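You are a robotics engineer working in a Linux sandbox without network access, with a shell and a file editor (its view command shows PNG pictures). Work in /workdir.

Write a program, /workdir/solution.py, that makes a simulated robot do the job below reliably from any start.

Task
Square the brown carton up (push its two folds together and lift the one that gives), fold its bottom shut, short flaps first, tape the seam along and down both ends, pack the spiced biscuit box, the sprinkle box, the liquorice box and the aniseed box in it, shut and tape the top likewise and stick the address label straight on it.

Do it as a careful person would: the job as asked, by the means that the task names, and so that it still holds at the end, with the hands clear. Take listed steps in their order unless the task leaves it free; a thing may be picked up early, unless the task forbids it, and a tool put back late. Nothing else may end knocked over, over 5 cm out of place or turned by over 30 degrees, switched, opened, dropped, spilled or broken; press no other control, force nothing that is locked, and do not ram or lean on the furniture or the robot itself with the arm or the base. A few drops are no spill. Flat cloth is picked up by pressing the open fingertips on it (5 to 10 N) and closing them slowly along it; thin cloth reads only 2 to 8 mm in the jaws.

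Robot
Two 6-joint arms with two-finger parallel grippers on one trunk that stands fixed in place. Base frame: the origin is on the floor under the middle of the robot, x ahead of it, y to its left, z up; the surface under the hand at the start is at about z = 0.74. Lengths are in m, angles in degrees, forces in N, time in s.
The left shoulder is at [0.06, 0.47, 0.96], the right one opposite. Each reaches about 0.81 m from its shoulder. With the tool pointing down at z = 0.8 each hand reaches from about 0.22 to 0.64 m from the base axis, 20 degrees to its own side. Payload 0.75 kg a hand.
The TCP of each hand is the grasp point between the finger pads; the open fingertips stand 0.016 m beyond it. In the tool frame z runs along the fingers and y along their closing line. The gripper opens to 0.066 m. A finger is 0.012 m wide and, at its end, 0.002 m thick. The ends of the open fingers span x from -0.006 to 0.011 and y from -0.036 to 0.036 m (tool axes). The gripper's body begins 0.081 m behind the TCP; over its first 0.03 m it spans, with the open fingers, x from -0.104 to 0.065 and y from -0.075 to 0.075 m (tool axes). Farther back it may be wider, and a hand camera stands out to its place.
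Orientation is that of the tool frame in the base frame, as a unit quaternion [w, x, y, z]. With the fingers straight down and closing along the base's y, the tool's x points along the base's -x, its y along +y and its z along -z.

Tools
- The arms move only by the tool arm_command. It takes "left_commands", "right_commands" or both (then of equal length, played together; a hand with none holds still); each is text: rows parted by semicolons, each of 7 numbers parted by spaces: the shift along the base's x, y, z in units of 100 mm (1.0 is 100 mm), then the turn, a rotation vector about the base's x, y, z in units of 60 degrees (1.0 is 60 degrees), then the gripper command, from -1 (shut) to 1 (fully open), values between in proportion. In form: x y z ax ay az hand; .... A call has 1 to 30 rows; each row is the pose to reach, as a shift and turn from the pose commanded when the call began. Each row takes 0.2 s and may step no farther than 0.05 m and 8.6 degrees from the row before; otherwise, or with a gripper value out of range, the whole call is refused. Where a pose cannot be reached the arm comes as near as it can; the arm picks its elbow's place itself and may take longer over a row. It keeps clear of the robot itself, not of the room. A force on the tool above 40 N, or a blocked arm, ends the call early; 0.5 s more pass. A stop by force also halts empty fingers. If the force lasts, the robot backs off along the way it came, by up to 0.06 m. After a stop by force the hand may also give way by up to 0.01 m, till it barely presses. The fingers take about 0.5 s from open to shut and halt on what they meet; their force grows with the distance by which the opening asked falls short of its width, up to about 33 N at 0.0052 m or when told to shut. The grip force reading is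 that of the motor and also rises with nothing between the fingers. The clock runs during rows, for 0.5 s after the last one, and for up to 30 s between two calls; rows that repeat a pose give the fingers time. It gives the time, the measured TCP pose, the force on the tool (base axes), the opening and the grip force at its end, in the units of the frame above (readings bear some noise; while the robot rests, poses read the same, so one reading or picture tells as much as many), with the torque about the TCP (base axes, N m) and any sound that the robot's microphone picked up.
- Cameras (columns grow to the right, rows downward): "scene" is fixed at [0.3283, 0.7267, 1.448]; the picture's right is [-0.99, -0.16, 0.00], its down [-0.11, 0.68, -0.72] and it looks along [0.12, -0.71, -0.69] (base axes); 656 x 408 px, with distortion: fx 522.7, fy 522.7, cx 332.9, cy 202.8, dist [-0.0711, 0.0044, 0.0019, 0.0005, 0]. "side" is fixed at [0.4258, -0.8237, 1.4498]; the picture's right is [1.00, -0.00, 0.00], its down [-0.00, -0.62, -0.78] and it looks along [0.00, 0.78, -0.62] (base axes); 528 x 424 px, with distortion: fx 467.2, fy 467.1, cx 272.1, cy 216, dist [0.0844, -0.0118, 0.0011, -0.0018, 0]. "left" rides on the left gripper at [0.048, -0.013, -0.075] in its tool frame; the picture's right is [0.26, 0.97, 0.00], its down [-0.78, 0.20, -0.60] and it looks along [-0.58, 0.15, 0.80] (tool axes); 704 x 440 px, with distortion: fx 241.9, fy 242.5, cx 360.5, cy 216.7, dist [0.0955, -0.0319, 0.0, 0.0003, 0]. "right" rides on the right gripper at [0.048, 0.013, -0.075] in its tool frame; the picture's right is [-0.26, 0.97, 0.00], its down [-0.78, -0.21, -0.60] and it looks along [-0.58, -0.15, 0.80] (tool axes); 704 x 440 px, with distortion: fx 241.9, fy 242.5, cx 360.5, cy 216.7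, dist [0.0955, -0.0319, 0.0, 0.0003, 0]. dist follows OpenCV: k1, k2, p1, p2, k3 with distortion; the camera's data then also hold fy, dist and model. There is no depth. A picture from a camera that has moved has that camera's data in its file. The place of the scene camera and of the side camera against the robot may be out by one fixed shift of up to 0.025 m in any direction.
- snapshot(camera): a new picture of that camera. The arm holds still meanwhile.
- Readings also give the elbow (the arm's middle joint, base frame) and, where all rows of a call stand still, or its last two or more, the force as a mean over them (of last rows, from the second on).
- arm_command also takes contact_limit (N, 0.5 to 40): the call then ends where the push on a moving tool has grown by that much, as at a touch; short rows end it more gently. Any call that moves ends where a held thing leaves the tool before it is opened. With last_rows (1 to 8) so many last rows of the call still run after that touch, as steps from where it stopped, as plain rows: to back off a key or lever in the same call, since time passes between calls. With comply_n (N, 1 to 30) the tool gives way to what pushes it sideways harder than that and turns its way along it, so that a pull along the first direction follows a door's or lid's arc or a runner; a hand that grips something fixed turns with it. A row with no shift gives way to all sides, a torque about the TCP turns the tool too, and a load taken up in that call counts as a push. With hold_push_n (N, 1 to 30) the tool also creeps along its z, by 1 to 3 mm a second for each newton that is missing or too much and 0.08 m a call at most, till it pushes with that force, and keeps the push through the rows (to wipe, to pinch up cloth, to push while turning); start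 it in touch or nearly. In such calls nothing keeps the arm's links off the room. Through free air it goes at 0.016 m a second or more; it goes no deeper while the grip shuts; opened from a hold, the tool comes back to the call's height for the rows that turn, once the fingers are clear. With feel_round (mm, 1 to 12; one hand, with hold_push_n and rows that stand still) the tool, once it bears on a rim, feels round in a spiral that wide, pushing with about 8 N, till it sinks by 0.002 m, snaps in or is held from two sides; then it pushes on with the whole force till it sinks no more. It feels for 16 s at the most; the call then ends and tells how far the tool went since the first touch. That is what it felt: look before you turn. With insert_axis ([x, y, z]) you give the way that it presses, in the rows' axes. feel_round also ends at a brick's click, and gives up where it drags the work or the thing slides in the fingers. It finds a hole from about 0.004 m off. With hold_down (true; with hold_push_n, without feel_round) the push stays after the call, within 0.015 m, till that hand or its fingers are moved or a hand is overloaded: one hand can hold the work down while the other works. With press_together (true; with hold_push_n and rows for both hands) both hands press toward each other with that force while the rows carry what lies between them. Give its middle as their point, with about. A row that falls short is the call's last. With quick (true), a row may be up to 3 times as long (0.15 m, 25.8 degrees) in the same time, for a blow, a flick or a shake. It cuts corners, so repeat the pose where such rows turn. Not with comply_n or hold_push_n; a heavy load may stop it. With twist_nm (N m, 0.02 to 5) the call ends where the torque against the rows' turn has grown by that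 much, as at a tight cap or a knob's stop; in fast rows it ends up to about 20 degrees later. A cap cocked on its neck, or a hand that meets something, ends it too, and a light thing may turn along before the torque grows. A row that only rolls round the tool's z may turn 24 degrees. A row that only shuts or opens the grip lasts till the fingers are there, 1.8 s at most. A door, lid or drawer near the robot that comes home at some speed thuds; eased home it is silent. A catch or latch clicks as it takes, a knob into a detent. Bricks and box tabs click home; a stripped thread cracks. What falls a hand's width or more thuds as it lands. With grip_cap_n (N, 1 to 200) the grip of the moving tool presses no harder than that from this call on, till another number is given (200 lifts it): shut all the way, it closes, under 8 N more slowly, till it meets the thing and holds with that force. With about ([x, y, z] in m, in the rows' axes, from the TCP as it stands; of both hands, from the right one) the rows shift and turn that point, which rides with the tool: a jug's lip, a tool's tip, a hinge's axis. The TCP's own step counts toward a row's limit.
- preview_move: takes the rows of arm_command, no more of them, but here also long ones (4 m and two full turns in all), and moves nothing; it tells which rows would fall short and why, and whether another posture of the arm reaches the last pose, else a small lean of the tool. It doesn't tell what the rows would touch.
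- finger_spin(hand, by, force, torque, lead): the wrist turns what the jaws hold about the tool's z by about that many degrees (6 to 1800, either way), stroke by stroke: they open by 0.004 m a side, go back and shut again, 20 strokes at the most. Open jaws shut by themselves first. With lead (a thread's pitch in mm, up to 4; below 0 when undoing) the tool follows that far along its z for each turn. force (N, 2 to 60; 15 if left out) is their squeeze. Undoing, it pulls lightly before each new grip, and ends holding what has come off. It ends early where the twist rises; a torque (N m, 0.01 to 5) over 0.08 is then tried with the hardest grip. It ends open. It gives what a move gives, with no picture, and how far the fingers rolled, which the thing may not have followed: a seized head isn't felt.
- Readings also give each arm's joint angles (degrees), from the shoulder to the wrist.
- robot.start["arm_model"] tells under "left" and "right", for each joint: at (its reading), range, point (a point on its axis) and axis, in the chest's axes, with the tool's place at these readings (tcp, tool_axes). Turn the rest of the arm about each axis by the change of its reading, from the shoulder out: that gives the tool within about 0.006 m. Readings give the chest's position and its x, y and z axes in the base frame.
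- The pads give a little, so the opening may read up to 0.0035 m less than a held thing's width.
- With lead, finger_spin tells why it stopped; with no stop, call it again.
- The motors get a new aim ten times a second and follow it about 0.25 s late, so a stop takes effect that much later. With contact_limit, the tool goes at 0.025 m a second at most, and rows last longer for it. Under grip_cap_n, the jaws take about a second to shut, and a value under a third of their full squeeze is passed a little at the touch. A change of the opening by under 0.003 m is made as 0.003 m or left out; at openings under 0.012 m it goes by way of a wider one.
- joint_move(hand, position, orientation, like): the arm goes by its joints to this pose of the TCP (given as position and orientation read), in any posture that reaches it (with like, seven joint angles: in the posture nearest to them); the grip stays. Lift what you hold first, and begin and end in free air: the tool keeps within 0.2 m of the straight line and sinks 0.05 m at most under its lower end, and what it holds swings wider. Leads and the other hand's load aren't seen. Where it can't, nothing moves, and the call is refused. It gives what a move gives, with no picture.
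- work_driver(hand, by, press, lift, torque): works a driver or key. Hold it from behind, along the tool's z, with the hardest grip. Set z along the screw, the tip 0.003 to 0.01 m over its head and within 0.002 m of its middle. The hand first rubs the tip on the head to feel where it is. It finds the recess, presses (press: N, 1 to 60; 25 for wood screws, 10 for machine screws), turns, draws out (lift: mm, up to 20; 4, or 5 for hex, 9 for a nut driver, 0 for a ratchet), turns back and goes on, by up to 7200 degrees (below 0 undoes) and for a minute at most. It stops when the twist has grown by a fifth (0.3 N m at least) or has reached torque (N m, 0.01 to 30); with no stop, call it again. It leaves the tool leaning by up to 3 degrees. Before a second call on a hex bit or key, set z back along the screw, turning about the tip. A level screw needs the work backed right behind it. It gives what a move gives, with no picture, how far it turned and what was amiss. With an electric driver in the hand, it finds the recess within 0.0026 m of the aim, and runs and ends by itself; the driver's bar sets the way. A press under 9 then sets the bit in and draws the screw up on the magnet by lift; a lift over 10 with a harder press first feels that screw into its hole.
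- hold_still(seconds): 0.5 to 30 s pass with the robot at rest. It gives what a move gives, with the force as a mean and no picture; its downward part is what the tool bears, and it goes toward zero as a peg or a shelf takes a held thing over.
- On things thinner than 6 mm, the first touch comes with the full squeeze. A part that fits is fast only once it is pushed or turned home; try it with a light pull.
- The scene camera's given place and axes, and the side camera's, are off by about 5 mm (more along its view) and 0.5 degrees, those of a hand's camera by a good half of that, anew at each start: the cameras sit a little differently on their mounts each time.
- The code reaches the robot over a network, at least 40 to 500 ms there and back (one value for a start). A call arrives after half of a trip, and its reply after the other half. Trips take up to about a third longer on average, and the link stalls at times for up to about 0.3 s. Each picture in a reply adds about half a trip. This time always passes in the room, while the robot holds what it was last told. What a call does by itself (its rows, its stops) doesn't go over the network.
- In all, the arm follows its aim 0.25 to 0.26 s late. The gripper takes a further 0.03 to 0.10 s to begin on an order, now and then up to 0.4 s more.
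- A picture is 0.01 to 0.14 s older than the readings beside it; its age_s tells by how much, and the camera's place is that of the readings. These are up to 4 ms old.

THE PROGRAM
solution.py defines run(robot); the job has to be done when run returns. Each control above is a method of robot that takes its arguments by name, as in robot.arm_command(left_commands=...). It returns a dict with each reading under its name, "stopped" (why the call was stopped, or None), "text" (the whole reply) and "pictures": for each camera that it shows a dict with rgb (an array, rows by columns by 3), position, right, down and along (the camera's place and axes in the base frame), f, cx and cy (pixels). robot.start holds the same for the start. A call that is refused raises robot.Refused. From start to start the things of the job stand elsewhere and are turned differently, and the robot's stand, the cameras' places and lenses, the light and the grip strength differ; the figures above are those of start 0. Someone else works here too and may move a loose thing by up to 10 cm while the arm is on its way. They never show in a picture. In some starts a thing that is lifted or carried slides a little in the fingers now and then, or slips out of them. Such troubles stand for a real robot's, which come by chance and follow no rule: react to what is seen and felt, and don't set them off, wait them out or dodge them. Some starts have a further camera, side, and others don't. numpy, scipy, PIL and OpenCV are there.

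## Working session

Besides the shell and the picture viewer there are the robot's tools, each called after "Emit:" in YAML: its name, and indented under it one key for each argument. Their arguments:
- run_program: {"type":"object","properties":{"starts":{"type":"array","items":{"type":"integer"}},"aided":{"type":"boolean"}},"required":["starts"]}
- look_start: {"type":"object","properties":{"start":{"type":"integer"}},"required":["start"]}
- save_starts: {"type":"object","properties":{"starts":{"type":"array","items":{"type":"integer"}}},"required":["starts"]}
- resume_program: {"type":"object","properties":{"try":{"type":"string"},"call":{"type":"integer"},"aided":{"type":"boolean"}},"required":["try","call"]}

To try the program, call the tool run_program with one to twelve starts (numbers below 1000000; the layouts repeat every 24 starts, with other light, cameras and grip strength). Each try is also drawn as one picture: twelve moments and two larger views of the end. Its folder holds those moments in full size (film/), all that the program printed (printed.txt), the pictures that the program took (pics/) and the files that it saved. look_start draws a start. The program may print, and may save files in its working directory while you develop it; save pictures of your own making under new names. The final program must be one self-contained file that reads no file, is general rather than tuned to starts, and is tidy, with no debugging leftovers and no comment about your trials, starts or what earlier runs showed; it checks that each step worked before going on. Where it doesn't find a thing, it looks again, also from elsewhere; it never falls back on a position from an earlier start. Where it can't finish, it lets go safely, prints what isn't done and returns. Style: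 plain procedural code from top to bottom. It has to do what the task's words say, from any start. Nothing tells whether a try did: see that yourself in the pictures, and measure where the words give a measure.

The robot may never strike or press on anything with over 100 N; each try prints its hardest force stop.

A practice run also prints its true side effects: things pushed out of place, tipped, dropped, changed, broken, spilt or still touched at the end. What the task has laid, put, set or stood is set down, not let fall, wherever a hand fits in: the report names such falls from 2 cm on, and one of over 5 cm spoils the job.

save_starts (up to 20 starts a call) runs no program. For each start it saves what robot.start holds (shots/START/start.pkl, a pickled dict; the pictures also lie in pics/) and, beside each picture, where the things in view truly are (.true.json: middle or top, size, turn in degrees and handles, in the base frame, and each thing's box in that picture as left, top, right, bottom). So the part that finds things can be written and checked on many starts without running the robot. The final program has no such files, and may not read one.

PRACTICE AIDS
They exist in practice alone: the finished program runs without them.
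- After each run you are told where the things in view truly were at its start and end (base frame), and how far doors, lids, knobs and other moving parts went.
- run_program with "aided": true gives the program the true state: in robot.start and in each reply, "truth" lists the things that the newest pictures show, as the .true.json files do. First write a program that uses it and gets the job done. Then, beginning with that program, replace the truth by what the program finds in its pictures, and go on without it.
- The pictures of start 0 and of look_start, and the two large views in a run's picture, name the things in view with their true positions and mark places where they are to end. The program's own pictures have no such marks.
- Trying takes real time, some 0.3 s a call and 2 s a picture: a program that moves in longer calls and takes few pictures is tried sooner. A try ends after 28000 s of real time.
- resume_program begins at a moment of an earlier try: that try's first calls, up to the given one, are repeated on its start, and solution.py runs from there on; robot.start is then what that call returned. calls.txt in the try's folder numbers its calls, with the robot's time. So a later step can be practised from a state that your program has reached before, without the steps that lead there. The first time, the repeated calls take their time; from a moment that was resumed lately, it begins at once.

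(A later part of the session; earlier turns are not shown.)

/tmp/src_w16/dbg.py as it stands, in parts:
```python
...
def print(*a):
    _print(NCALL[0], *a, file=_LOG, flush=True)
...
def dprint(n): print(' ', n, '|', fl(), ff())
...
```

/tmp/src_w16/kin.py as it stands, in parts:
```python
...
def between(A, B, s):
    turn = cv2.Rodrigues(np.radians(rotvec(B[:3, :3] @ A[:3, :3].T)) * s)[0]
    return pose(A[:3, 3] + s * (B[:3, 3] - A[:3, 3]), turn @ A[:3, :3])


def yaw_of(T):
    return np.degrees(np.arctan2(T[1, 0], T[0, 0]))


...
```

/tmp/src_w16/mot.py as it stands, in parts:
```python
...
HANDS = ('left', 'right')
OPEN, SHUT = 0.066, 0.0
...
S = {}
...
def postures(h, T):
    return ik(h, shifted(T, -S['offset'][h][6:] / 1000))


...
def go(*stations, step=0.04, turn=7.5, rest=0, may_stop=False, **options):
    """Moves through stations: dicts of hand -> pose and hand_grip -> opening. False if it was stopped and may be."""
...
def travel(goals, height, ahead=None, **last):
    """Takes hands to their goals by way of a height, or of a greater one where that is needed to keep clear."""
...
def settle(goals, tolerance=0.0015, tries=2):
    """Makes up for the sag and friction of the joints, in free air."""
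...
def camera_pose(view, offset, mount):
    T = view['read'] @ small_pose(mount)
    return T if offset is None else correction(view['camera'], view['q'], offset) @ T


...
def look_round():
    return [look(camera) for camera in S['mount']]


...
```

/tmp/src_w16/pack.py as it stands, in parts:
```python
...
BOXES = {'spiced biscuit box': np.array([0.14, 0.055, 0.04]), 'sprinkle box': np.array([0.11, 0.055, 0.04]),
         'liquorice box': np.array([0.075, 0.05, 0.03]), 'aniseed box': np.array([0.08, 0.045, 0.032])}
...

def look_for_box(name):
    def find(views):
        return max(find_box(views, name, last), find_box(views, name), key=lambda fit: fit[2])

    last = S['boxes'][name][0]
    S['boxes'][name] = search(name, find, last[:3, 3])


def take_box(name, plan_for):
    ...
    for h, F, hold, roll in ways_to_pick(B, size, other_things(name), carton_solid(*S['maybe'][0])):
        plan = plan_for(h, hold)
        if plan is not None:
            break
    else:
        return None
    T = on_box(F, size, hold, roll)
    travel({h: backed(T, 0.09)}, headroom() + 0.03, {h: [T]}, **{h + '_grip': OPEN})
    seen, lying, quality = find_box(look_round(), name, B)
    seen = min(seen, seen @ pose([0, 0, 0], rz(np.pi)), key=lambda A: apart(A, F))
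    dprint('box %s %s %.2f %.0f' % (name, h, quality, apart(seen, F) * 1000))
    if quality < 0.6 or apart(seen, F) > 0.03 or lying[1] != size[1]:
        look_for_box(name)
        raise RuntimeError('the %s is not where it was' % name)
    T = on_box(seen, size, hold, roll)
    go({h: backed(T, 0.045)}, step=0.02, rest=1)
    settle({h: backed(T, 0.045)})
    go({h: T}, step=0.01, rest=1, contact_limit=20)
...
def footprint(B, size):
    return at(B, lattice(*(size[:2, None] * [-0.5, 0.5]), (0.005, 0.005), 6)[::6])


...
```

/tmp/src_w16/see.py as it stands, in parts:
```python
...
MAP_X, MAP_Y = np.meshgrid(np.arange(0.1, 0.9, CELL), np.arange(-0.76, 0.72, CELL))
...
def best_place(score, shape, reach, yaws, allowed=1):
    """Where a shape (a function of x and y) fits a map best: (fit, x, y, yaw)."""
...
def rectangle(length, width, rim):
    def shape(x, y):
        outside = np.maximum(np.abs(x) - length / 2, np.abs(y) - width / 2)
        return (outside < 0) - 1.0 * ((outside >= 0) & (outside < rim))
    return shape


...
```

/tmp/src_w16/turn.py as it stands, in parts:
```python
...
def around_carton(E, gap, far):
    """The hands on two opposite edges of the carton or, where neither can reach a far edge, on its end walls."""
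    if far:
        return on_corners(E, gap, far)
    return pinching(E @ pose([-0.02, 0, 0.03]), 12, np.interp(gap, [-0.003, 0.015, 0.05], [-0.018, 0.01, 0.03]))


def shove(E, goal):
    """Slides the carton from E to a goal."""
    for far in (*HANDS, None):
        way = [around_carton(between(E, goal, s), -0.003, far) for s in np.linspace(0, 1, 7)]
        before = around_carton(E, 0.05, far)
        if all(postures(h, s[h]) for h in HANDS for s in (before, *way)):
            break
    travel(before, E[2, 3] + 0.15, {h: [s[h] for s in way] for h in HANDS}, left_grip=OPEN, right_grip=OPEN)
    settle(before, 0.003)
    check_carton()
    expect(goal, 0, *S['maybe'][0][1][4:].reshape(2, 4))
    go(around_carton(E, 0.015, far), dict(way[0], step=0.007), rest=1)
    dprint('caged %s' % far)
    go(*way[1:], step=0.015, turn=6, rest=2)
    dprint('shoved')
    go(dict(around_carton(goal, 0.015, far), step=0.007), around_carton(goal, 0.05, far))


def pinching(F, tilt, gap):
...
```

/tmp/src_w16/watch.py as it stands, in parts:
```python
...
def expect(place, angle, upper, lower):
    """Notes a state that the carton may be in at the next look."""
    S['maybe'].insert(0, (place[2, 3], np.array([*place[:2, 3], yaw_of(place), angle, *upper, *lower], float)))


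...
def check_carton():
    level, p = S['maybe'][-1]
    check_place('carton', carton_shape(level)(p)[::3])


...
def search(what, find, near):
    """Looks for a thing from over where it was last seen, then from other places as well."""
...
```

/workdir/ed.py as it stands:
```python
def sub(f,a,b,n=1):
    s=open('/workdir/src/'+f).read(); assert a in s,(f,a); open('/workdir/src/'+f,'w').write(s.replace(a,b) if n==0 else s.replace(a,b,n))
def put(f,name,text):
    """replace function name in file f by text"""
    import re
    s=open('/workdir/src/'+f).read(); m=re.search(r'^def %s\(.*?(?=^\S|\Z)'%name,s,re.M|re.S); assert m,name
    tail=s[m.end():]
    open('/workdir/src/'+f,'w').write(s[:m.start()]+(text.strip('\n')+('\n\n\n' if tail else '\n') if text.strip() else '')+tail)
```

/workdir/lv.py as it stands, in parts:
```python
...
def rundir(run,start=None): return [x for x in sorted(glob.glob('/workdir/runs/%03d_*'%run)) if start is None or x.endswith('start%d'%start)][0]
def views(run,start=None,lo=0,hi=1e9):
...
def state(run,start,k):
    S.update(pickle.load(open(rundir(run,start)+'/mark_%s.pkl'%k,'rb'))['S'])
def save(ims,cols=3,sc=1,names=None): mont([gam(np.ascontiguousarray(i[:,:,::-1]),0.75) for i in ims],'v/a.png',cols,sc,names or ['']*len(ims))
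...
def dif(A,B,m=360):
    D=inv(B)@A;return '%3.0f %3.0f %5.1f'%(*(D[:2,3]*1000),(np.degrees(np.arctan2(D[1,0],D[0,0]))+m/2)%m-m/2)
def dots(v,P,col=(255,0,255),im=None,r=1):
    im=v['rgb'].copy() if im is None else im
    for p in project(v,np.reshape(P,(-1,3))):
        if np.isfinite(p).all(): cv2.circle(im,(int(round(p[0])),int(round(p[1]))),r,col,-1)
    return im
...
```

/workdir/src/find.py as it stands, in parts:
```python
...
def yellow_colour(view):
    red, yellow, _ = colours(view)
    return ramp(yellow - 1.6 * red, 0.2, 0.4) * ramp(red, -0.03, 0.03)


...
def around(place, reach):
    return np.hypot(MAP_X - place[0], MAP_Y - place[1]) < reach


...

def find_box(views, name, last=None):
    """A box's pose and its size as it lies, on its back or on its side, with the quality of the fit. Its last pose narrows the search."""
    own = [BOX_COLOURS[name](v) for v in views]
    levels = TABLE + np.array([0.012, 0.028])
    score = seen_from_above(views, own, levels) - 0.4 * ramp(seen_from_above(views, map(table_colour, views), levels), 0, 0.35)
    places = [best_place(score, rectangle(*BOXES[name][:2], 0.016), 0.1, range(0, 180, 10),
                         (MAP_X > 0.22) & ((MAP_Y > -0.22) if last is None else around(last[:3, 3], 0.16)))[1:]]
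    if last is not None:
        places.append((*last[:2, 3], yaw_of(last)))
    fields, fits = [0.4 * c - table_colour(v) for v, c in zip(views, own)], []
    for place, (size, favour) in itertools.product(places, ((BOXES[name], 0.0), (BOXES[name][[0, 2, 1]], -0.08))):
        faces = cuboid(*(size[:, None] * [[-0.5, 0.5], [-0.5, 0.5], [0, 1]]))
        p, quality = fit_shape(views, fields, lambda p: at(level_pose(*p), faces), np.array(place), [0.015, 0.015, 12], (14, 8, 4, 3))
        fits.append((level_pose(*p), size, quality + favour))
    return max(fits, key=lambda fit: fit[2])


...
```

View /workdir/v/a.png

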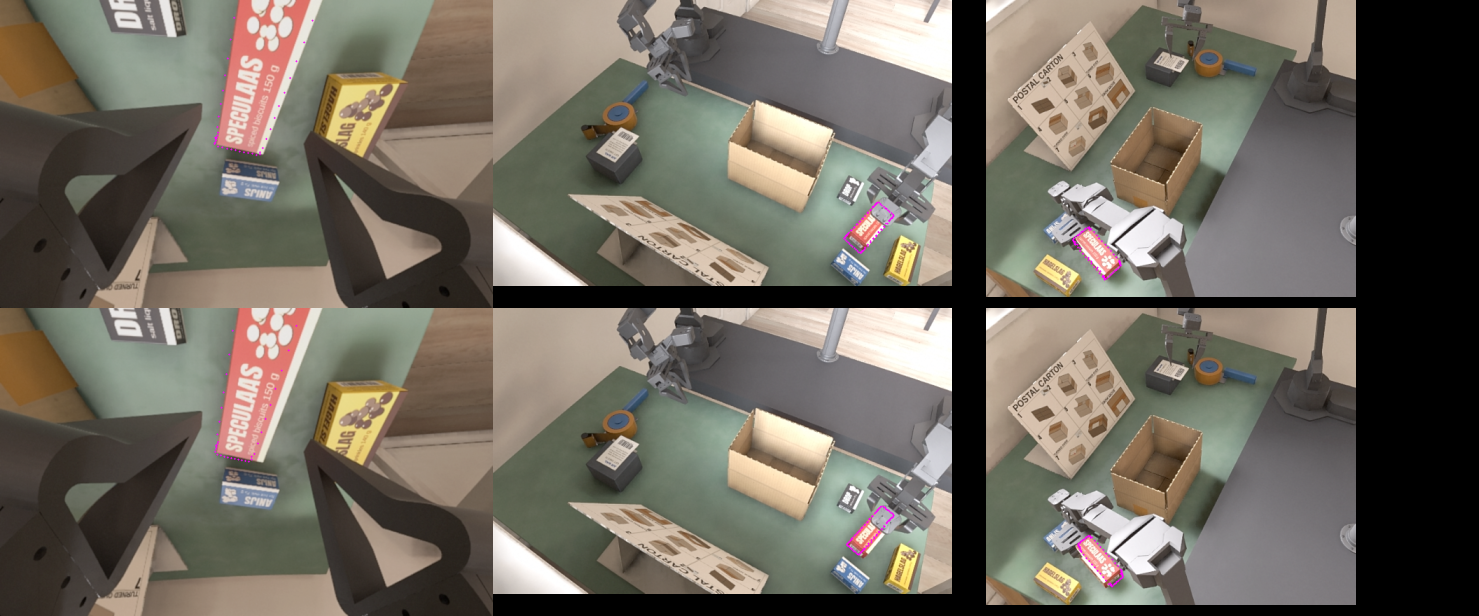

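```bash
cd /workdir && cat > /tmp/e.py <<'E'
import sys; sys.path.insert(0,'/workdir')
from ed import *
sub('find.py','''def find_box(views, name, last=None):
    """A box's pose and its size as it lies, on its back or on its side, with the quality of the fit. Its last pose narrows the search."""''','''def find_box(views, name, last=None, known=None):
    """A box's pose and its size as it lies, with the quality of the fit. Its last pose and a known size narrow the search."""''')
sub('find.py','''    for place, (size, favour) in itertools.product(places, ((BOXES[name], 0.0), (BOXES[name][[0, 2, 1]], -0.08))):''','''    back_or_side = [(BOXES[name], 0.0), (BOXES[name][[0, 2, 1]], -0.08)]
    for place, (size, favour) in itertools.product(places, back_or_side if known is None else [(known, 0.0)]):''')
sub('pack.py','''    S['boxes'][name] = search(name, find, last[:3, 3])
''','''    S['boxes'][name], S['confirmed'] = search(name, find, last[:3, 3]), name
''')
sub('pack.py','''find_box(look_round(), name, B)
''','''find_box(look_round(), name, B, size if S.pop('confirmed', None) == name else None)
''')
put('turn.py','shove','''def shove(E, goal):
    """Slides the carton from E toward a goal, as far as the hands reach with one hold of it."""
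    for share, far in itertools.product((1, 0.7, 0.4), (*HANDS, None)):
        end = between(E, goal, share)
        way = [around_carton(between(E, end, s), -0.003, far) for s in np.linspace(0, 1, 7)]
        before = around_carton(E, 0.05, far)
        if all(postures(h, s[h]) for h in HANDS for s in (before, *way)):
            break
    travel(before, E[2, 3] + 0.15, {h: [s[h] for s in way] for h in HANDS}, left_grip=OPEN, right_grip=OPEN)
    settle(before, 0.003)
    check_carton()
    expect(end, 0, *S['maybe'][0][1][4:].reshape(2, 4))
    go(around_carton(E, 0.015, far), dict(way[0], step=0.007), rest=1)
    dprint('caged %s %.1f' % (far, share))
    go(*way[1:], step=0.015, turn=6, rest=2)
    dprint('shoved')
    go(dict(around_carton(end, 0.015, far), step=0.007), around_carton(end, 0.05, far))
''')
E
python3 /tmp/e.py && awk '$1>=36 && $1<=205' runs/140_start75/log.txt | cut -c1-110 | head -50
```

```text
36 == 1 make room round the spiced biscuit box t=47
36 == 2 make room round the sprinkle box t=47
41   box sprinkle box left 0.97 1 | C[400 -60 742] y-88 t0 w2~ L0~ R-0 F0~ B0 F[-10   5   0][-2  0  0]
46   gripped 0.0 3.2 | C[400 -60 742] y-88 t0 w2~ L0~ R-0 F0~ B0 F[-3  2  2][-2  0  0]
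46 Trouble: the left hand does not hold what it should
57   box sprinkle box left 0.96 104 | C[400 -60 742] y-88 t0 w2~ L0~ R-0 F0~ B0 F[-9  5 -1][3 3 1]
62   search sprinkle box 0.16 | C[400 -60 742] y-88 t0 w2 L0~ R-0 F0 B0 F[ 7 -4  1][4 1 1]
67   search sprinkle box 0.22 | C[400 -60 742] y-88 t0 w2 L0~ R-0 F0~ B0 F[-1  1 -1][3 1 0]
72   search sprinkle box 0.25 | C[400 -60 742] y-88 t0 w2~ L0 R-0 F0 B0 F[ 4 -2 -1][3 1 1]
77   search sprinkle box 0.46 | C[400 -60 742] y-88 t0 w2 L0~ R-0 F0~ B0 F[ 4 -2 -1][-4 -4 -2]
77 Trouble: the sprinkle box is not to be seen
88   box sprinkle box left 0.96 104 | C[400 -60 742] y-88 t0 w2~ L0~ R-0 F0~ B0 F[-10   4   0][3 2 1]
93   search sprinkle box 0.21 | C[400 -60 742] y-88 t0 w2 L0~ R-0 F0 B0 F[ 7 -3  1][2 2 0]
98   search sprinkle box 0.21 | C[400 -60 742] y-88 t0 w2 L0~ R-0 F0~ B0 F[-1  1  0][2 2 0]
103   search sprinkle box 0.25 | C[400 -60 742] y-88 t0 w2~ L0 R-0 F0 B0 F[ 6 -3 -1][2 2 0]
108   search sprinkle box 0.46 | C[400 -60 742] y-88 t0 w2 L0~ R-0 F0~ B0 F[ 3 -3 -1][-4 -3 -1]
108 Trouble: the sprinkle box is not to be seen
119   box sprinkle box left 0.96 104 | C[400 -60 742] y-88 t0 w2~ L0~ R-0 F0~ B0 F[-9  3  1][3 2 1]
124   search sprinkle box 0.32 | C[400 -60 742] y-88 t0 w2 L0~ R-0 F0 B0 F[ 7 -3  1][2 2 1]
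129   search sprinkle box 0.22 | C[400 -60 742] y-88 t0 w2 L0~ R-0 F0~ B0 F[-1  0  0][3 2 0]
134   search sprinkle box 0.25 | C[400 -60 742] y-88 t0 w2~ L0 R-0 F0 B0 F[ 4 -2  0][1 1 1]
139   search sprinkle box 0.44 | C[400 -60 742] y-88 t0 w2 L0~ R-0 F0~ B0 F[ 3 -2 -1][-4 -3 -1]
139 Trouble: the sprinkle box is not to be seen
150   box sprinkle box left 0.96 104 | C[400 -60 742] y-88 t0 w2~ L0~ R-0 F0~ B0 F[-10   5   0][3 2 1]
155   search sprinkle box 0.29 | C[400 -60 742] y-88 t0 w2 L0~ R-0 F0 B0 F[ 7 -4  0][3 2 1]
160   search sprinkle box 0.23 | C[400 -60 742] y-88 t0 w2 L0~ R-0 F0~ B0 F[-1  2  0][3 3 1]
165   search sprinkle box 0.27 | C[400 -60 742] y-88 t0 w2~ L0 R-0 F0 B0 F[ 5 -3 -1][1 2 0]
170   search sprinkle box 0.46 | C[400 -60 742] y-88 t0 w2 L0~ R-0 F0~ B0 F[ 5 -1  0][-4 -4 -1]
170 Trouble: the sprinkle box is not to be seen
181   box sprinkle box left 0.96 104 | C[400 -60 742] y-88 t0 w2~ L0~ R-0 F0~ B0 F[-11   4   0][4 2 1]
186   search sprinkle box 0.96 | C[400 -60 742] y-88 t0 w2 L0~ R-0 F0 B0 F[ 6 -3  0][2 3 1]
186 Trouble: the sprinkle box is not where it was
197   box sprinkle box left 0.96 2 | C[400 -60 742] y-88 t0 w2 L0 R-0 F0~ B0 F[0 0 2][0 0 2]
202   gripped 54.2 9.7 | C[400 -60 742] y-88 t0 w2 L0~ R-0 F0~ B0 F[-7  6  2][ 0 -1  0]
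```

```bash
cd /workdir && cat > /tmp/t3.py <<'E'
import sys; sys.path.insert(0,'/workdir')
from lv import *
state(140,75,2)
name='sprinkle box'
V=views(140,75,59,62)
print([(v['n'],v['camera']) for v in V])
B,size=S['boxes'][name]
print(B[:3,3],yaw_of(B),size)
for last in (B,None):
    F,size,q=find_box(V,name,last);print(F[:2,3],yaw_of(F),size,q)
F0,size,q=find_box(views(140,75,54,57),name,B);print('near',F0[:2,3],yaw_of(F0),size,q)
ims=[dots(v,footprint(F,size),im=dots(v,footprint(F0,size),(0,255,255))) for v in V if v['camera']!='right']
ims+=[np.repeat((yellow_colour(v)*255).astype(np.uint8)[...,None],3,2) for v in V if v['camera']!='right']
save(ims,3,0.7)
E
python3 /tmp/t3.py; sed -n '/^def best_place/,/^def [a-z_]*(/p' src/see.py | head -40; grep -n "def rectangle" -A8 src/see.py;  grep -n "def from_above" -B3 -A12 src/see.py
```

```text
[(59, 'left'), (60, 'right'), (61, 'scene'), (62, 'side')]
[0.594 0.23  0.74 ] 3.507992691319192 [0.11  0.055 0.04 ]
[0.646 0.147] 65.8050735273023 [0.11  0.055 0.04 ] 0.16455696202531644
[0.646 0.147] 65.8050735273023 [0.11  0.055 0.04 ] 0.16455696202531644
near [0.615 0.139] 8.368688811308045 [0.11  0.055 0.04 ] 0.9606879606879607
def best_place(score, shape, reach, yaws, allowed=1):
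    """Where a shape (a function of x and y) fits a map best: (fit, x, y, yaw)."""
    n = int(reach / CELL)
    X, Y = np.meshgrid(np.arange(-n, n + 1) * CELL, np.arange(-n, n + 1) * CELL)
    best = (-9.0,)
    for yaw in yaws:
        c, s = np.cos(np.radians(yaw)), np.sin(np.radians(yaw))
        kernel = shape(c * X + s * Y, c * Y - s * X).astype(np.float32)
        fit = cv2.filter2D(score, -1, kernel / np.abs(kernel).sum(), borderType=cv2.BORDER_CONSTANT) * allowed
        k = fit.argmax()
        best = max(best, (fit.flat[k], MAP_X.flat[k], MAP_Y.flat[k], yaw))
    return best


def rectangle(length, width, rim):
174:def rectangle(length, width, rim):
175-    def shape(x, y):
176-        outside = np.maximum(np.abs(x) - length / 2, np.abs(y) - width / 2)
177-        return (outside < 0) - 1.0 * ((outside >= 0) & (outside < rim))
178-    return shape
179-
180-
181-def find_flat_carton(views):
182-    score = sum(from_above(v, card_colour(v) - table_colour(v), TABLE + 0.01) for v in views)
151-MAP_X, MAP_Y = np.meshgrid(np.arange(0.1, 0.9, CELL), np.arange(-0.76, 0.72, CELL))
152-
153-
154:def from_above(view, field, z):
155-    """A field of a picture laid out on a level over the table; 0 where it isn't seen."""
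156-    colours(view)
157-    return sample(field * view['clear'], project(view, np.stack([MAP_X, MAP_Y, np.full(MAP_X.shape, z)], -1)))
158-
159-
160-def best_place(score, shape, reach, yaws, allowed=1):
161-    """Where a shape (a function of x and y) fits a map best: (fit, x, y, yaw)."""
162-    n = int(reach / CELL)
163-    X, Y = np.meshgrid(np.arange(-n, n + 1) * CELL, np.arange(-n, n + 1) * CELL)
164-    best = (-9.0,)
165-    for yaw in yaws:
166-        c, s = np.cos(np.radians(yaw)), np.sin(np.radians(yaw))
```

View /workdir/v/a.png

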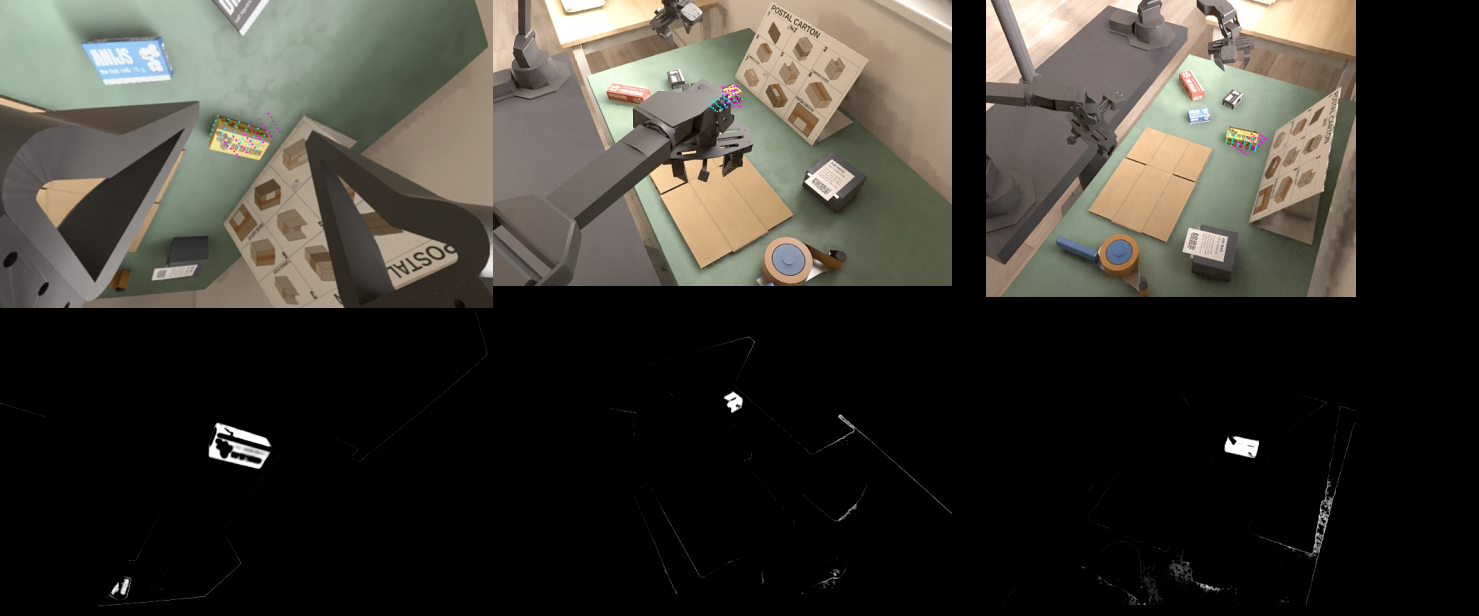

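```bash
cd /workdir && cat > /tmp/e.py <<'E'
import sys; sys.path.insert(0,'/workdir')
from ed import *
sub('find.py','''    places = [best_place(score, rectangle(*BOXES[name][:2], 0.016), 0.1, range(0, 180, 10),
                         (MAP_X > 0.22) & ((MAP_Y > -0.22) if last is None else around(last[:3, 3], 0.16)))[1:]]
''','''    allowed = (MAP_X > 0.22) & ((MAP_Y > -0.22) if last is None else around(last[:3, 3], 0.16))
    places = [best_place(score, rectangle(*BOXES[name][:2], 0.016), 0.1, range(a, a + 60, 10), allowed)[1:] for a in (0, 60, 120)]
''')
sub('pack.py','''        look_for_box(name)
        raise RuntimeError('the %s is not where it was' % name)''','''        S['boxes'][name] = seen if quality > 0.8 else B, size
        look_for_box(name)
        raise RuntimeError('the %s is not where it was' % name)''')
E
python3 /tmp/e.py && cat > /tmp/t4.py <<'E'
import sys,time; sys.path.insert(0,'/workdir')
from lv import *
import re
state(140,75,2)
name='sprinkle box'
B,size=S['boxes'][name]
V=views(140,75,59,62)
t=time.time()
for last in (B,None):
    F,size,q=find_box(V,name,last);print(F[:2,3],yaw_of(F),size,q,time.time()-t)
# regression: the survey's views of all starts
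for run,starts in ((140,[73,75,77,79,83,85,86,87,88,89,94,95]),(134,[36,43,45,48,50,52,54,56,57,58,66,68])):
  for s in starts:
    state(run,s,1)
    n=[int(l.split()[0]) for l in open(rundir(run,s)+'/log.txt') if '== 1 ' in l][0]
    V=views(run,s,0,n)
    for v in V: v['T'] = camera_pose(v, S['offset'].get(v['camera']), S['mount'][v['camera']])
    out=[];t=time.time()
    for name in BOXES:
        F,size,q=find_box(V,name);B,sz=S['boxes'][name]
        out.append('%s %.2f%s'%(dif(F,B,180),q,'' if size[1]==sz[1] else ' LYING'))
    print(s,' | '.join(out),'%.0fs'%(time.time()-t),flush=True)
E
timeout 570 python3 /tmp/t4.py
```

```text
[0.614 0.139] 9.049446052657071 [0.11  0.055 0.04 ] 0.9626373626373627 0.6718957424163818
[0.614 0.139] 9.049446052657071 [0.11  0.055 0.04 ] 0.9626373626373627 1.179809808731079
73  -0  -1  -1.3 0.99 |   0  -0   0.1 0.97 |   0   0  -0.2 0.98 |  -0  -1   1.8 0.98 28s
75   0   1  -0.6 0.99 |  -0  -0   0.0 0.98 |  -0   0   0.1 0.92 | -162  56 -40.7 0.86 26s
77  -1  -0   0.1 0.93 |  -0  -0   0.5 0.93 |  -0   0  -0.0 0.80 |   0   0  -0.3 0.91 26s
79  -0  -1  -0.9 0.98 |   0  -0   0.1 0.99 |   0  -0   0.4 0.96 |  -0   0   0.0 0.95 26s
83   0   0   0.1 0.98 |   0  -0   0.0 0.97 |  -0   0   0.0 0.97 |  -0  -0   0.1 0.94 25s
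85   0   1   0.3 0.94 |   0   0   0.0 0.97 |  -0   0   0.6 0.91 |  -0  -0   0.4 0.84 26s
86   0  -0  -0.1 0.99 |  -0   0  -0.4 0.94 |  -0  -0   0.0 0.89 |   0   0   0.0 0.97 26s
87   0  -0  -0.0 0.99 |  -0   0  -0.0 0.98 |  -0  -0   0.0 0.97 |  -0   0   0.3 0.95 30s
88  -0   0   0.2 0.98 |  -0   0   0.2 0.89 |  -0  -0  -0.7 0.83 |  -0  -0  -0.1 0.90 27s
89  -0   0  -0.2 0.97 |  -0  -0   0.1 0.92 |  -0  -0  -0.7 0.81 |   0  -0  -0.5 0.91 28s
94   0   0   0.1 0.97 |   0  -0  -0.0 0.98 |  -1  -0   6.0 0.92 |  -0  -0  -0.0 0.92 27s
95   0   0  -0.0 0.97 |  -0   0  -0.0 0.96 |   0  -0  -0.7 0.93 |   0   0   0.1 0.94 26s
36  -1   2  -1.8 0.95 |   0   0   0.0 0.98 |  -0   1   0.9 0.92 |   0   0  -0.1 0.97 26s
43   0  -0  -0.0 0.98 |  -0   0  -0.1 0.90 |  -1   0   3.6 0.93 |  -0  -0  -0.5 0.92 26s
45   1  -2  -1.7 0.96 |   0   0   0.5 0.99 |  -0   0   0.1 0.97 |  -0  -0  -0.8 0.96 25s
48   1   0   0.2 0.97 |   0   0  -0.2 0.94 |  -0   0   0.7 0.93 |   0  -1  -1.3 0.93 27s
50   0  -0  -0.1 0.98 |  -0  -0   0.0 0.98 |  -0   0   0.0 0.95 |  -0  -0  -0.0 0.91 26s
52   0   2   2.3 0.98 |   0   0   0.5 0.98 |  -0  -0   2.2 0.97 |   0  -0   0.7 0.97 26s
54   0   0  -0.0 0.98 |  -0  -1  -0.3 0.98 |  -0  -0  -0.0 0.94 |  -0  -0   0.1 0.88 26s
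56  -0  -0   0.1 0.98 |   0  -0  -0.1 0.99 |   0  -0   0.5 0.96 |   0  -0  -0.1 0.93 24s
57   0  -0  -0.0 0.98 |   0  -0  -0.0 0.99 |  -0   0  -0.1 0.97 |  -0   0   0.1 0.99 26s
```

```bash
cd /workdir && cat > /tmp/e.py <<'E'
import sys; sys.path.insert(0,'/workdir')
from ed import *
sub('find.py','''    allowed = (MAP_X > 0.22) & ((MAP_Y > -0.22) if last is None else around(last[:3, 3], 0.16))
    places = [best_place(score, rectangle(*BOXES[name][:2], 0.016), 0.1, range(a, a + 60, 10), allowed)[1:] for a in (0, 60, 120)]
''','''    outline = rectangle(*BOXES[name][:2], 0.016)
    allowed = (MAP_X > 0.22) & ((MAP_Y > -0.22) if last is None else around(last[:3, 3], 0.16))
    best = best_place(score, outline, 0.1, range(0, 180, 10), allowed)[1:]
    places = [best] + [best_place(score, outline, 0.1, best[2] + np.arange(a, a + 60, 10), around(best, 0.045))[1:] for a in (35, 95)]
''')
E
python3 /tmp/e.py && sed -i 's/for run,starts in .*/for run,starts in ((140,[75,77,85,88,89,94]),(134,[36,43,58,66,68])):/' /tmp/t4.py && timeout 570 python3 /tmp/t4.py; awk '$1>=150 && $1<=300' runs/140_start85/log.txt | cut -c1-130 | head -50; cat src/sq.py
```

```text
[0.614 0.139] -171.36268041932786 [0.11  0.055 0.04 ] 0.9627192982456141 0.7616667747497559
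[0.614 0.139] -171.36268041932786 [0.11  0.055 0.04 ] 0.9627192982456141 1.347942590713501
75  -0   0  -1.7 0.99 |  -0  -0   0.0 0.98 |   1   0   2.8 0.93 |  -1  -0   0.2 0.84 28s
77  -1  -0   0.1 0.93 |  -0  -0   0.1 0.93 |  -0   0  -0.0 0.80 |   0   0  -0.3 0.91 27s
85   0   1   0.3 0.94 |   0   0   0.0 0.97 |  -0   0   0.6 0.91 |  -0  -1   2.9 0.85 26s
88  -0   0   0.2 0.98 |  -0   0   0.2 0.89 |  -0  -0  -1.1 0.83 |  -0  -0   0.0 0.90 27s
89  -0   0  -0.2 0.97 |  -0  -0   0.1 0.92 |  -0  -0  -0.5 0.80 |   0  -0  -0.1 0.91 27s
94   0   0   0.1 0.97 |   0  -0  -0.0 0.98 |  -0   1  -3.7 0.91 |  -0  -0   0.1 0.92 27s
36   0   0   0.1 0.95 |   0   0   0.0 0.98 |  -0   1   0.6 0.92 |   0   0  -0.1 0.97 27s
43   0  -0  -0.0 0.98 |  -0   0  -0.1 0.90 |  -0   0  -0.4 0.92 |   0   0   0.1 0.91 26s
58  -0   0   0.1 0.98 |  -1  -0   0.1 0.96 |  -0  -0   0.3 0.93 |   0   0   1.4 0.90 26s
66   0  -1   0.8 0.98 |  -1   0  -0.4 0.97 |  -0   0   0.3 0.98 |  -0   0  -2.2 0.99 33s
68   0   0   0.1 0.99 |  -0   0  -0.3 0.99 |  -0  -0  -0.0 0.98 |  -0  -0  -0.1 0.98 25s
150    . 68 406.0 12 w 2 F[-6 18  8][ -1 -13  -3]
151    . 76 406.3 10 w 2 F[-8 21  7][  0 -16  -2]
152    . 76 406.4 13 w 2 F[-4 22 12][  0 -19  -1]
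153    . 76 406.3 16 w 2 F[-5 22  5][  3 -17   0]
154    . 76 406.3 15 w 2 F[-4 23 11][  3 -19   0]
155    . 76 406.1 16 w 2 F[ 0 19  9][  6 -17   2]
156    . 76 405.9 15 w 2 F[ 0 19  6][  1 -20   2]
157    . 76 406.0 17 w 2 F[ 0 21  6][  1 -22   2]
158    . 76 405.8 20 w 2 F[-3 23  9][  2 -20   4]
159    . 76 405.8 17 w 2 F[ 1 21  6][  1 -22   4]
160    . 76 405.8 20 w 2 F[ 1 23 10][  3 -20   5]
161    . 76 405.6 17 w 2 F[ 3 22  4][  0 -23   5]
162    . 76 405.8 20 w 2 F[ 2 23  7][  2 -21   5]
163    . 76 405.9 19 w 2 F[ 3 22  6][  4 -22   4]
164    . 76 405.7 19 w 2 F[ 4 22  6][  3 -21   4]
165    . 76 405.8 19 w 2 F[ 1 25  8][  3 -20   0]
166    . 76 406.0 17 w 2 F[ 1 24  5][  3 -22   3]
167    . 76 405.8 19 w 2 F[ 0 27  8][  6 -21   3]
168    . 76 405.8 19 w 2 F[ 2 25  8][  6 -20   3]
169    . 76 405.6 18 w 2 F[ 2 23  8][  7 -21   3]
170    . 76 405.6 18 w 2 F[ 1 24  6][  5 -21   2]
171    . 76 405.5 19 w 2 F[ 4 22  8][  6 -21   1]
172    . 76 405.6 19 w 2 F[ 6 22  6][  1 -22   1]
173    . 76 405.5 20 w 2 F[ 3 23  6][  1 -21   2]
174    . 76 405.5 18 w 2 F[ 2 24  8][  2 -23   4]
175    . 76 405.5 21 w 2 F[ 0 25  8][  3 -22   4]
176    . 76 405.4 19 w 2 F[ 0 23  6][  4 -20   4]
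177    . 76 405.2 18 w 2 F[-2 25  7][  2 -22   5]
178    . 76 405.2 20 w 2 F[-2 25  7][  2 -23   6]
179    . 76 405.3 20 w 2 F[-2 26  7][ -1 -22   4]
180    . 76 406.0 19 w 2 F[ 0 24  6][ -2 -24   4]
181    . 76 406.1 21 w 2 F[ 1 23 10][ -2 -21   5]
182    . 76 406.2 19 w 2 F[ 3 21  7][  0 -23   4]
183    . 76 406.2 20 w 2 F[ 0 23  8][  2 -18   2]
184    . 76 406.1 16 w 2 F[-2 24  4][ -2 -25   3]
185    . 76 406.1 22 w 2 F[-5 27  8][  1 -21   3]
186    . 76 406.1 19 w 2 F[-8 28 11][  3 -21   2]
187    . 76 405.8 18 w 2 F[-5 24  6][  1 -22   4]
188    . 76 405.9 20 w 2 F[-8 27  7][  4 -20   4]
188 Trouble: the carton did not open
199   watch q0.97 lying [377 56] y1 a3 [ 1  0 -2  5] ERR 1 -2 y-0.5 | C[377 60 742] y-89 t0 w2 L-0 R0~ F1~ B-0~ F[-5  3 -2][-5 -1 
206   bare [0. 0. 0. 0.] | C[377 60 742] y-89 t0 w2 L-0 R0 F1 B-0~ F[0 0 2][1 1 2]
209    . 0 429.4 -0 w 2 F[-6  7  7][-4 -1  3]
210    . 0 428.0 1 w 2 F[-8 10  9][-4 -4  2]
211    . 0 426.0 1 w 2 F[-3  8  7][-4 -3  2]
212    . 0 422.9 -0 w 2 F[-4  7  6][-3 -2  2]
213    . 0 417.7 -0 w 2 F[-2  6  5][-2 -1  1]
214    . 0 411.8 -2 w 2 F[-4  9  7][-3 -2  2]
215    . 0 409.2 -0 w 2 F[-3  6  6][-3 -4  2]
216    . 0 408.7 2 w 2 F[0 4 6][-4 -6  1]


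# Squaring the carton up

CORNER = {'left': np.array([-0.003, 0, 0.016]), 'right': np.array([0.008, 0, 0.016])}


def pusher(h, y, z, lean):
    """A hand leaning outward with a corner of its fingertips at (y, z) of the lying carton."""
    a = np.radians(lean)
    M = frame([0, MIRROR[h] * np.sin(a), -np.cos(a)], x=[0, 1, 0])
    return pose(np.array([0, y, z]) - M @ CORNER[h], M)


def on_arc(C, angle, squeeze=0.003, down=0.0):
    """Both hands on the two folds while the short walls stand at an angle."""
    t = np.radians(angle)
    left, right = np.interp(angle, [25, 60, 100], [15, 32, 53]), np.interp(angle, [25, 55, 100, 135, 150], [20, 5, -30, -32, -22])
    face, past = np.radians(13 - right), 0.012
    y = -LONG / 2 - SHORT * np.cos(t) - 0.003 * np.sin(t) - past * np.sin(face) + squeeze
    z = 0.005 + SHORT * np.sin(t) - past * np.cos(face) - down
    up = np.interp(angle, [30, 54], [0, 0.005])
    return {'left': C @ pusher('left', LONG / 2 + CARD * np.sin(t) - up * np.cos(t) - squeeze, 0.011 * np.sin(np.radians(left)) + up, left),
            'right': C @ pusher('right', y, z, right)}


def push_folds(C, height):
    """Pushes the folds together and lifts the upper one. True once the carton has opened."""
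    across = C[:3, 1]
    start = {'left': C @ pusher('left', LONG / 2 + 0.008, 0.006, 15), 'right': C @ pusher('right', -LONG / 2 - SHORT - 0.012, height, 20)}
    travel({h: shifted(T, 0.1 * UP) for h, T in start.items()}, 0.88)
    settle({h: shifted(T, 0.1 * UP) for h, T in start.items()}, 0.006)
    go({h: shifted(T, 0.02 * UP) for h, T in start.items()})
    check_carton()
    go(dict(start, left_grip=0.05, right_grip=0.05, step=0.006), rest=1)
    settle(start, 0.001, 3)
    lift, drag, flat, before = 0.0, [], None, None
    for _ in range(60):
        tips = {h: at(inv(C), at(tool(h), CORNER[h])) for h in HANDS}
        span, push = np.linalg.norm((tips['left'] - tips['right'])[1:]), -force('right') @ across
        if span > LONG + SHORT + 0.004:
            drag = drag[-1:] + [np.clip(push, 0, 8)]
        push -= np.mean(drag or [3])
        if span < LONG + SHORT - 0.008 and lift < 0.04:
            return False
        if flat is None and push > 4 and span < LONG + SHORT + 0.004 and before - span < 0.0007:
            flat = span
        before = span
        if flat and lift > 0.05 and span < flat - 0.005:
            return True
        if flat and (push > 8 or lift < 0.02) and lift < 0.07:
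            lift += 0.005 if lift < 0.02 else 0.008
        station = steer({'left': C @ pusher('left', 0, 0, 15), 'right': C @ pusher('right', 0, height + lift, 20)},
                        free=across, limit=0.008 if flat else 0.002)
        station['left'][2, 3] = S['aim']['left'][2, 3] + np.clip((force('left')[2] - 7) / 2500, -0.0015, 0.0015)
        station['left'][:3, 3] -= across * np.clip(tips['left'][1] - LONG / 2, 0, 0.003) * (force('left') @ across < 22)
        station['right'][:3, 3] += across * np.clip(((13 if lift < 0.07 else 19) - push) / 2000, -0.001, 0.002 + lift / 30)
        if not go(station, rest=1, may_stop=True):
            return False
        show('%.0f %.1f %.0f' % (lift * 1000, span * 1000, push), 1)
    return False


def drag(C, goal):
    """Slides the flat carton to a goal under the fingertips of both hands."""
    def pressing(F, heights):
        return {h: F @ pose([-0.02, y, z] - leaning(h, lean[h]) @ [0.008, 0, 0.016], leaning(h, lean[h]))
                for h, y, z in zip(HANDS, (0.06, -0.19), heights)}

    lean = {'left': np.interp(C[1, 3], [-0.1, 0], [45, 25]), 'right': np.interp(C[1, 3], [0.05, 0.14], [15, 25])}
    way, heights = [between(C, goal, s) for s in np.linspace(0, 1, 2 + int(apart(C, goal) / 0.035))], np.array([0.002, 0.007])
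    travel(pressing(C, (0.04, 0.04)), 0.86, {h: [pressing(F, heights)[h] for F in way] for h in HANDS}, left_grip=0.05, right_grip=0.05)
    check_carton()
    expect(goal, 2, STRAIGHT, STRAIGHT)
    go(pressing(C, heights), step=0.007, rest=1)
    for F in [C] + way:
        heights -= np.clip([(15 - force(h)[2]) / 4000 for h in HANDS], -0.003, 0.003)
        go(pressing(F, heights), step=0.012, turn=3, rest=1)
    dprint('dragged %s' % mm(heights))
    go({h: tool(h) for h in HANDS}, pressing(goal, (0.04, 0.04)), step=0.015)


def open_out(C, angle):
    """With both hands on the folds, raises the walls from an angle and bends them well past square so that they stay."""
    D, half = station('open'), max(angle, 55)
    expect(D, 85, STRAIGHT, STRAIGHT)
    go(*[on_arc(C, a, 0.008 if a == angle else 0.005) for a in np.arange(angle, half + 1, 8)], step=0.006)
    dprint('half')
    go(*[on_arc(between(C, D, s), half, 0.005) for s in np.linspace(0, 1, 5)], step=0.012, turn=3)
    go(*[on_arc(D, a) for a in np.arange(half + 5, 101, 8)], step=0.008)
    go({'right': on_arc(D, 103, 0.003, 0.005)['right']}, step=0.008, rest=2)
    dprint('103')
    left = S['aim']['left']
    go({'left': shifted(left, [0, 0.03, 0.005]), 'step': 0.005},
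       {'left': shifted(left, [0, 0.09, 0.15])}, {'left': shifted(left, [0, 0.25, 0.25])})
    go(*[{'right': on_arc(D, a, 0, 0.003)['right']} for a in (112, 120, 126, 132, 137, 141)], step=0.008, rest=2, may_stop=True)
    dprint('142')
    go(*[{'right': on_arc(D, a, 0, 0.003)['right']} for a in range(135, 78, -8)], step=0.012)
    go({'right': shifted(S['aim']['right'], [0, -0.04, 0.06])})


def square_up():
    """Drags the flat carton to where both hands reach its folds, and opens it to a tube."""
    C, angle, _ = watch()
    if angle > 70:
        return True
    if angle > 15:
        travel({h: backed(T, 0.03) for h, T in on_arc(C, angle, -0.025).items()}, headroom(), left_grip=0.05, right_grip=0.05)
        go(on_arc(C, angle, -0.025), on_arc(C, angle, 0), step=0.008)
        open_out(C, angle)
    elif apart(C, station('flat')) > 0.03:
        drag(C, station('flat'))
    elif push_folds(C, 0.008):
        open_out(C, 30)
    else:
        raise RuntimeError('the carton did not open')
    return False
```

```bash
cd /workdir && awk '$1>=217 && $1<=240' runs/140_start85/log.txt | cut -c1-60 | paste - - ; echo; awk '$1>=268 && $1<=345' runs/140_start85/log.txt | cut -c1-60 | paste - - ; for d in runs/140_* runs/134_*; do echo -n "$d: "; awk '/== 5 /{f=1} /== 6 /{f=0} f && /^[0-9]+ +\. /{n++; last=$0} f && /half/{print n, substr(last,1,50); exit}' $d/log.txt; done
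```

```text
217    . 0 408.0 4 w 2 F[2 2 9][-3 -7  2]	218    . 5 407.9 5 w 2 F[4 1 4][ 0 -5 -4]
219    . 10 407.9 2 w 2 F[3 3 6][ 0 -6 -5]	220    . 15 408.0 3 w 2 F[-2  7 10][ 0 -6 -4]
221    . 20 407.7 4 w 2 F[2 5 6][-1 -7 -4]	222    . 20 407.9 4 w 2 F[2 4 8][ 0 -9 -4]
223    . 20 407.6 6 w 2 F[2 6 7][ 0 -9 -4]	224    . 20 407.5 7 w 2 F[-1 10  9][ -2 -11  -2]
225    . 28 407.4 8 w 2 F[-5 12  7][  1 -10  -4]	226    . 28 406.9 8 w 2 F[-5 16 13][  0 -14  -4]
227    . 36 407.2 12 w 2 F[ 2 10  9][  3 -13  -4]	228    . 44 406.9 11 w 2 F[ 3 10  6][  1 -13  -2]
229    . 52 406.7 10 w 2 F[ 2 12  6][  0 -13  -3]	230    . 60 406.5 11 w 2 F[ 2 14  7][  1 -12  -2]
231    . 68 406.5 10 w 2 F[ 3 14  8][  1 -12  -3]	232    . 76 406.8 10 w 2 F[ 3 17  8][ -1 -15  -2]
233    . 76 406.3 13 w 2 F[ 3 17  6][  3 -16   0]	234    . 76 406.3 14 w 2 F[ 2 18  4][  6 -16   2]
235    . 76 406.3 14 w 2 F[-2 22 12][  4 -19   2]	236    . 76 406.2 17 w 2 F[ 4 18  9][  5 -19   2]
237    . 76 406.2 17 w 2 F[ 5 17  5][  4 -19   1]	238    . 76 406.0 17 w 2 F[ 2 22 10][  6 -18   2]
239    . 76 406.0 16 w 2 F[ 2 23  3][  4 -22   2]	240    . 76 405.9 19 w 2 F[ 4 23 15][  4 -22   2]

268    . 76 405.8 20 w 2 F[-5 28  8][  2 -21   5]	268 Trouble: the carton did not open
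279   watch q0.97 lying [373 67] y-1 a3 [ 2  0 -2  5] ERR 2 	286   bare [0. 0. 0. 0.] | C[373 70 742] y-90 t0 w2 L-1 R0 F
288    . 0 429.5 0 w 2 F[-4  6  4][-4 -2  1]	289    . 0 425.7 0 w 2 F[-6  7  8][-2 -1  0]
290    . 0 422.9 -0 w 2 F[-5  7  6][-1 -1  1]	291    . 0 418.6 -0 w 2 F[-3  6  6][-4 -3  1]
292    . 0 412.4 2 w 2 F[-1  3  5][-3 -2  2]	293    . 0 409.8 1 w 2 F[-1  5  5][-1 -2  1]
294    . 0 408.6 1 w 2 F[-1  6  7][-2 -4  2]	295    . 0 409.1 3 w 2 F[-1  5  6][-2 -6  1]
296    . 5 408.7 5 w 2 F[-2  6  9][ 1 -4 -4]	297    . 10 408.6 3 w 2 F[0 4 8][ 0 -4 -4]
298    . 15 408.2 3 w 2 F[4 3 7][-1 -6 -4]	299    . 20 408.1 5 w 2 F[ 2  3 10][ 2 -6 -4]
300    . 20 407.7 5 w 2 F[-3  9  5][ 1 -7 -5]	301    . 20 407.4 6 w 2 F[-5 13 12][ 1 -9 -3]
302    . 28 407.1 8 w 2 F[-2 10  7][ -1 -10  -5]	303    . 36 407.0 9 w 2 F[-2 11  7][ -1 -12  -4]
304    . 44 407.1 11 w 2 F[-3 12  9][  1 -11  -2]	305    . 52 407.0 10 w 2 F[ 1 10  8][  2 -10  -2]
306    . 60 406.6 9 w 2 F[ 1 11  5][  1 -14  -2]	307    . 68 407.0 13 w 2 F[ 0 13  7][  2 -10  -2]
308    . 76 406.8 9 w 2 F[-4 17 10][  0 -12  -2]	309    . 76 406.8 11 w 2 F[-1 17  5][  0 -14  -2]
310    . 76 406.7 13 w 2 F[-2 20 12][  1 -18   0]	311    . 76 406.6 16 w 2 F[-2 20  8][  5 -16   2]
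312    . 76 406.4 15 w 2 F[-1 20  5][  6 -16   3]	313    . 76 406.3 15 w 2 F[-2 23 11][  2 -21   4]
314    . 76 406.3 20 w 2 F[ 4 18  7][  4 -18   3]	315    . 76 406.1 17 w 2 F[ 2 19  9][  5 -18   3]
316    . 76 406.2 17 w 2 F[ 2 21  5][  1 -21   4]	317    . 76 406.1 20 w 2 F[ 0 23  7][  3 -20   4]
318    . 76 406.3 18 w 2 F[ 0 21  4][  2 -20   1]	319    . 76 406.4 19 w 2 F[-2 25 15][  3 -19   1]
320    . 76 406.5 18 w 2 F[ 3 21  8][  5 -18   1]	321    . 76 406.5 17 w 2 F[ 3 23  8][  4 -21   3]
322    . 76 406.6 20 w 2 F[ 6 20  5][  5 -19   2]	323    . 76 406.3 17 w 2 F[ 2 25  9][  6 -20   2]
324    . 76 406.2 19 w 2 F[ 4 22  7][  6 -21   2]	325    . 76 406.2 20 w 2 F[ 0 25  6][  6 -20   1]
326    . 76 406.1 18 w 2 F[ 2 26 12][  6 -20   2]	327    . 76 406.1 19 w 2 F[ 3 23  8][  5 -20   2]
328    . 76 406.1 19 w 2 F[ 1 24  3][  5 -22   3]	329    . 76 406.4 21 w 2 F[-2 25  6][  2 -20   2]
330    . 76 406.5 19 w 2 F[-1 27 14][  0 -23   3]	331    . 76 406.7 22 w 2 F[-2 26  6][  4 -19   3]
332    . 76 406.0 18 w 2 F[-1 25  5][  1 -23   2]	333    . 76 406.3 22 w 2 F[-4 26 10][  3 -20   3]
334    . 76 406.5 19 w 2 F[-2 25  3][  3 -19   3]	335    . 76 406.2 18 w 2 F[-6 28 11][  0 -22   3]
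336    . 76 406.0 21 w 2 F[-5 26  7][  3 -20   4]	337    . 76 406.0 19 w 2 F[-2 25  8][  2 -21   5]
338    . 76 406.1 20 w 2 F[-2 22  6][  2 -20   4]	339    . 76 406.2 19 w 2 F[-1 24 10][  2 -21   4]
340    . 76 406.6 20 w 2 F[-3 23  6][  4 -19   4]	341    . 76 406.3 18 w 2 F[-3 23  8][  0 -20   3]
342    . 76 406.3 19 w 33 F[-1 17  0][ -1 -16   5]	343   half | C[378 67 744] y-90 t1 w55 L-1 R0 F1 B-0~ F[ 2  
runs/140_start73: 21 120    . 52 402.9 9 w 18 F[-1 13  6][  0 -11  -2]
runs/140_start75: 38 339    . 52 407.7 11 w 18 F[-3 11  3][  0 -10  -2]
runs/140_start77: 22 134    . 52 402.9 10 w 19 F[-6 16  6][  0 -12  -2]
runs/140_start79: 31 156    . 76 409.8 16 w 22 F[-2 16  8][  4 -11   0]
runs/140_start83: 21 129    . 52 405.6 10 w 19 F[ 0 15  4][  0 -13  -1]
runs/140_start85: 175 342    . 76 406.3 19 w 33 F[-1 17  0][ -1 -16   5]
runs/140_start86: 20 109    . 52 403.6 9 w 18 F[-1 10  4][ -1 -12  -3]
runs/140_start87: 19 85    . 60 406.3 9 w 21 F[-2 12 13][  0 -11  -3]
runs/140_start88: 19 99    . 52 403.1 9 w 17 F[-5 14  5][  0 -11  -3]
runs/140_start89: 20 164    . 60 407.4 10 w 21 F[-2 16  7][  2 -11  -3]
runs/140_start94: 22 103    . 52 403.9 11 w 18 F[ 3 11  6][  0 -11  -4]
runs/140_start95: 20 154    . 52 404.1 9 w 19 F[-2 14  5][  1 -12  -2]
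runs/134_start36: 20 152    . 52 401.3 9 w 18 F[-6 17 14][  0 -12  -2]
runs/134_start43: 18 115    . 52 407.9 8 w 18 F[2 9 2][  0 -10  -3]
runs/134_start45: 34 153    . 52 401.8 11 w 19 F[-4 19 12][ -1 -13  -2]
runs/134_start48: 101 260    . 76 406.7 17 w 32 F[ 1 16  8][ -1 -12   2]
runs/134_start50: 22 107    . 60 402.6 9 w 22 F[ 3 12  6][  0 -12  -2]
runs/134_start52: 23 121    . 76 408.8 13 w 23 F[-2 10  6][ 1 -8 -2]
runs/134_start54: 19 126    . 52 402.6 9 w 19 F[-1 14  6][  0 -12  -3]
runs/134_start56: 18 132    . 52 407.4 8 w 18 F[-5 14  7][  0 -10  -1]
runs/134_start57: 22 89    . 52 404.2 11 w 18 F[ 6 12  4][ -1 -12  -2]
runs/134_start58: 23 90    . 76 404.5 10 w 27 F[-4 15  6][ 0 -7 -1]
runs/134_start66: 21 124    . 52 405.7 10 w 18 F[-1 11  3][  0 -11  -3]
runs/134_start68: 21 155    . 52 405.0 12 w 18 F[-5 19 12][  0 -12  -2]
```

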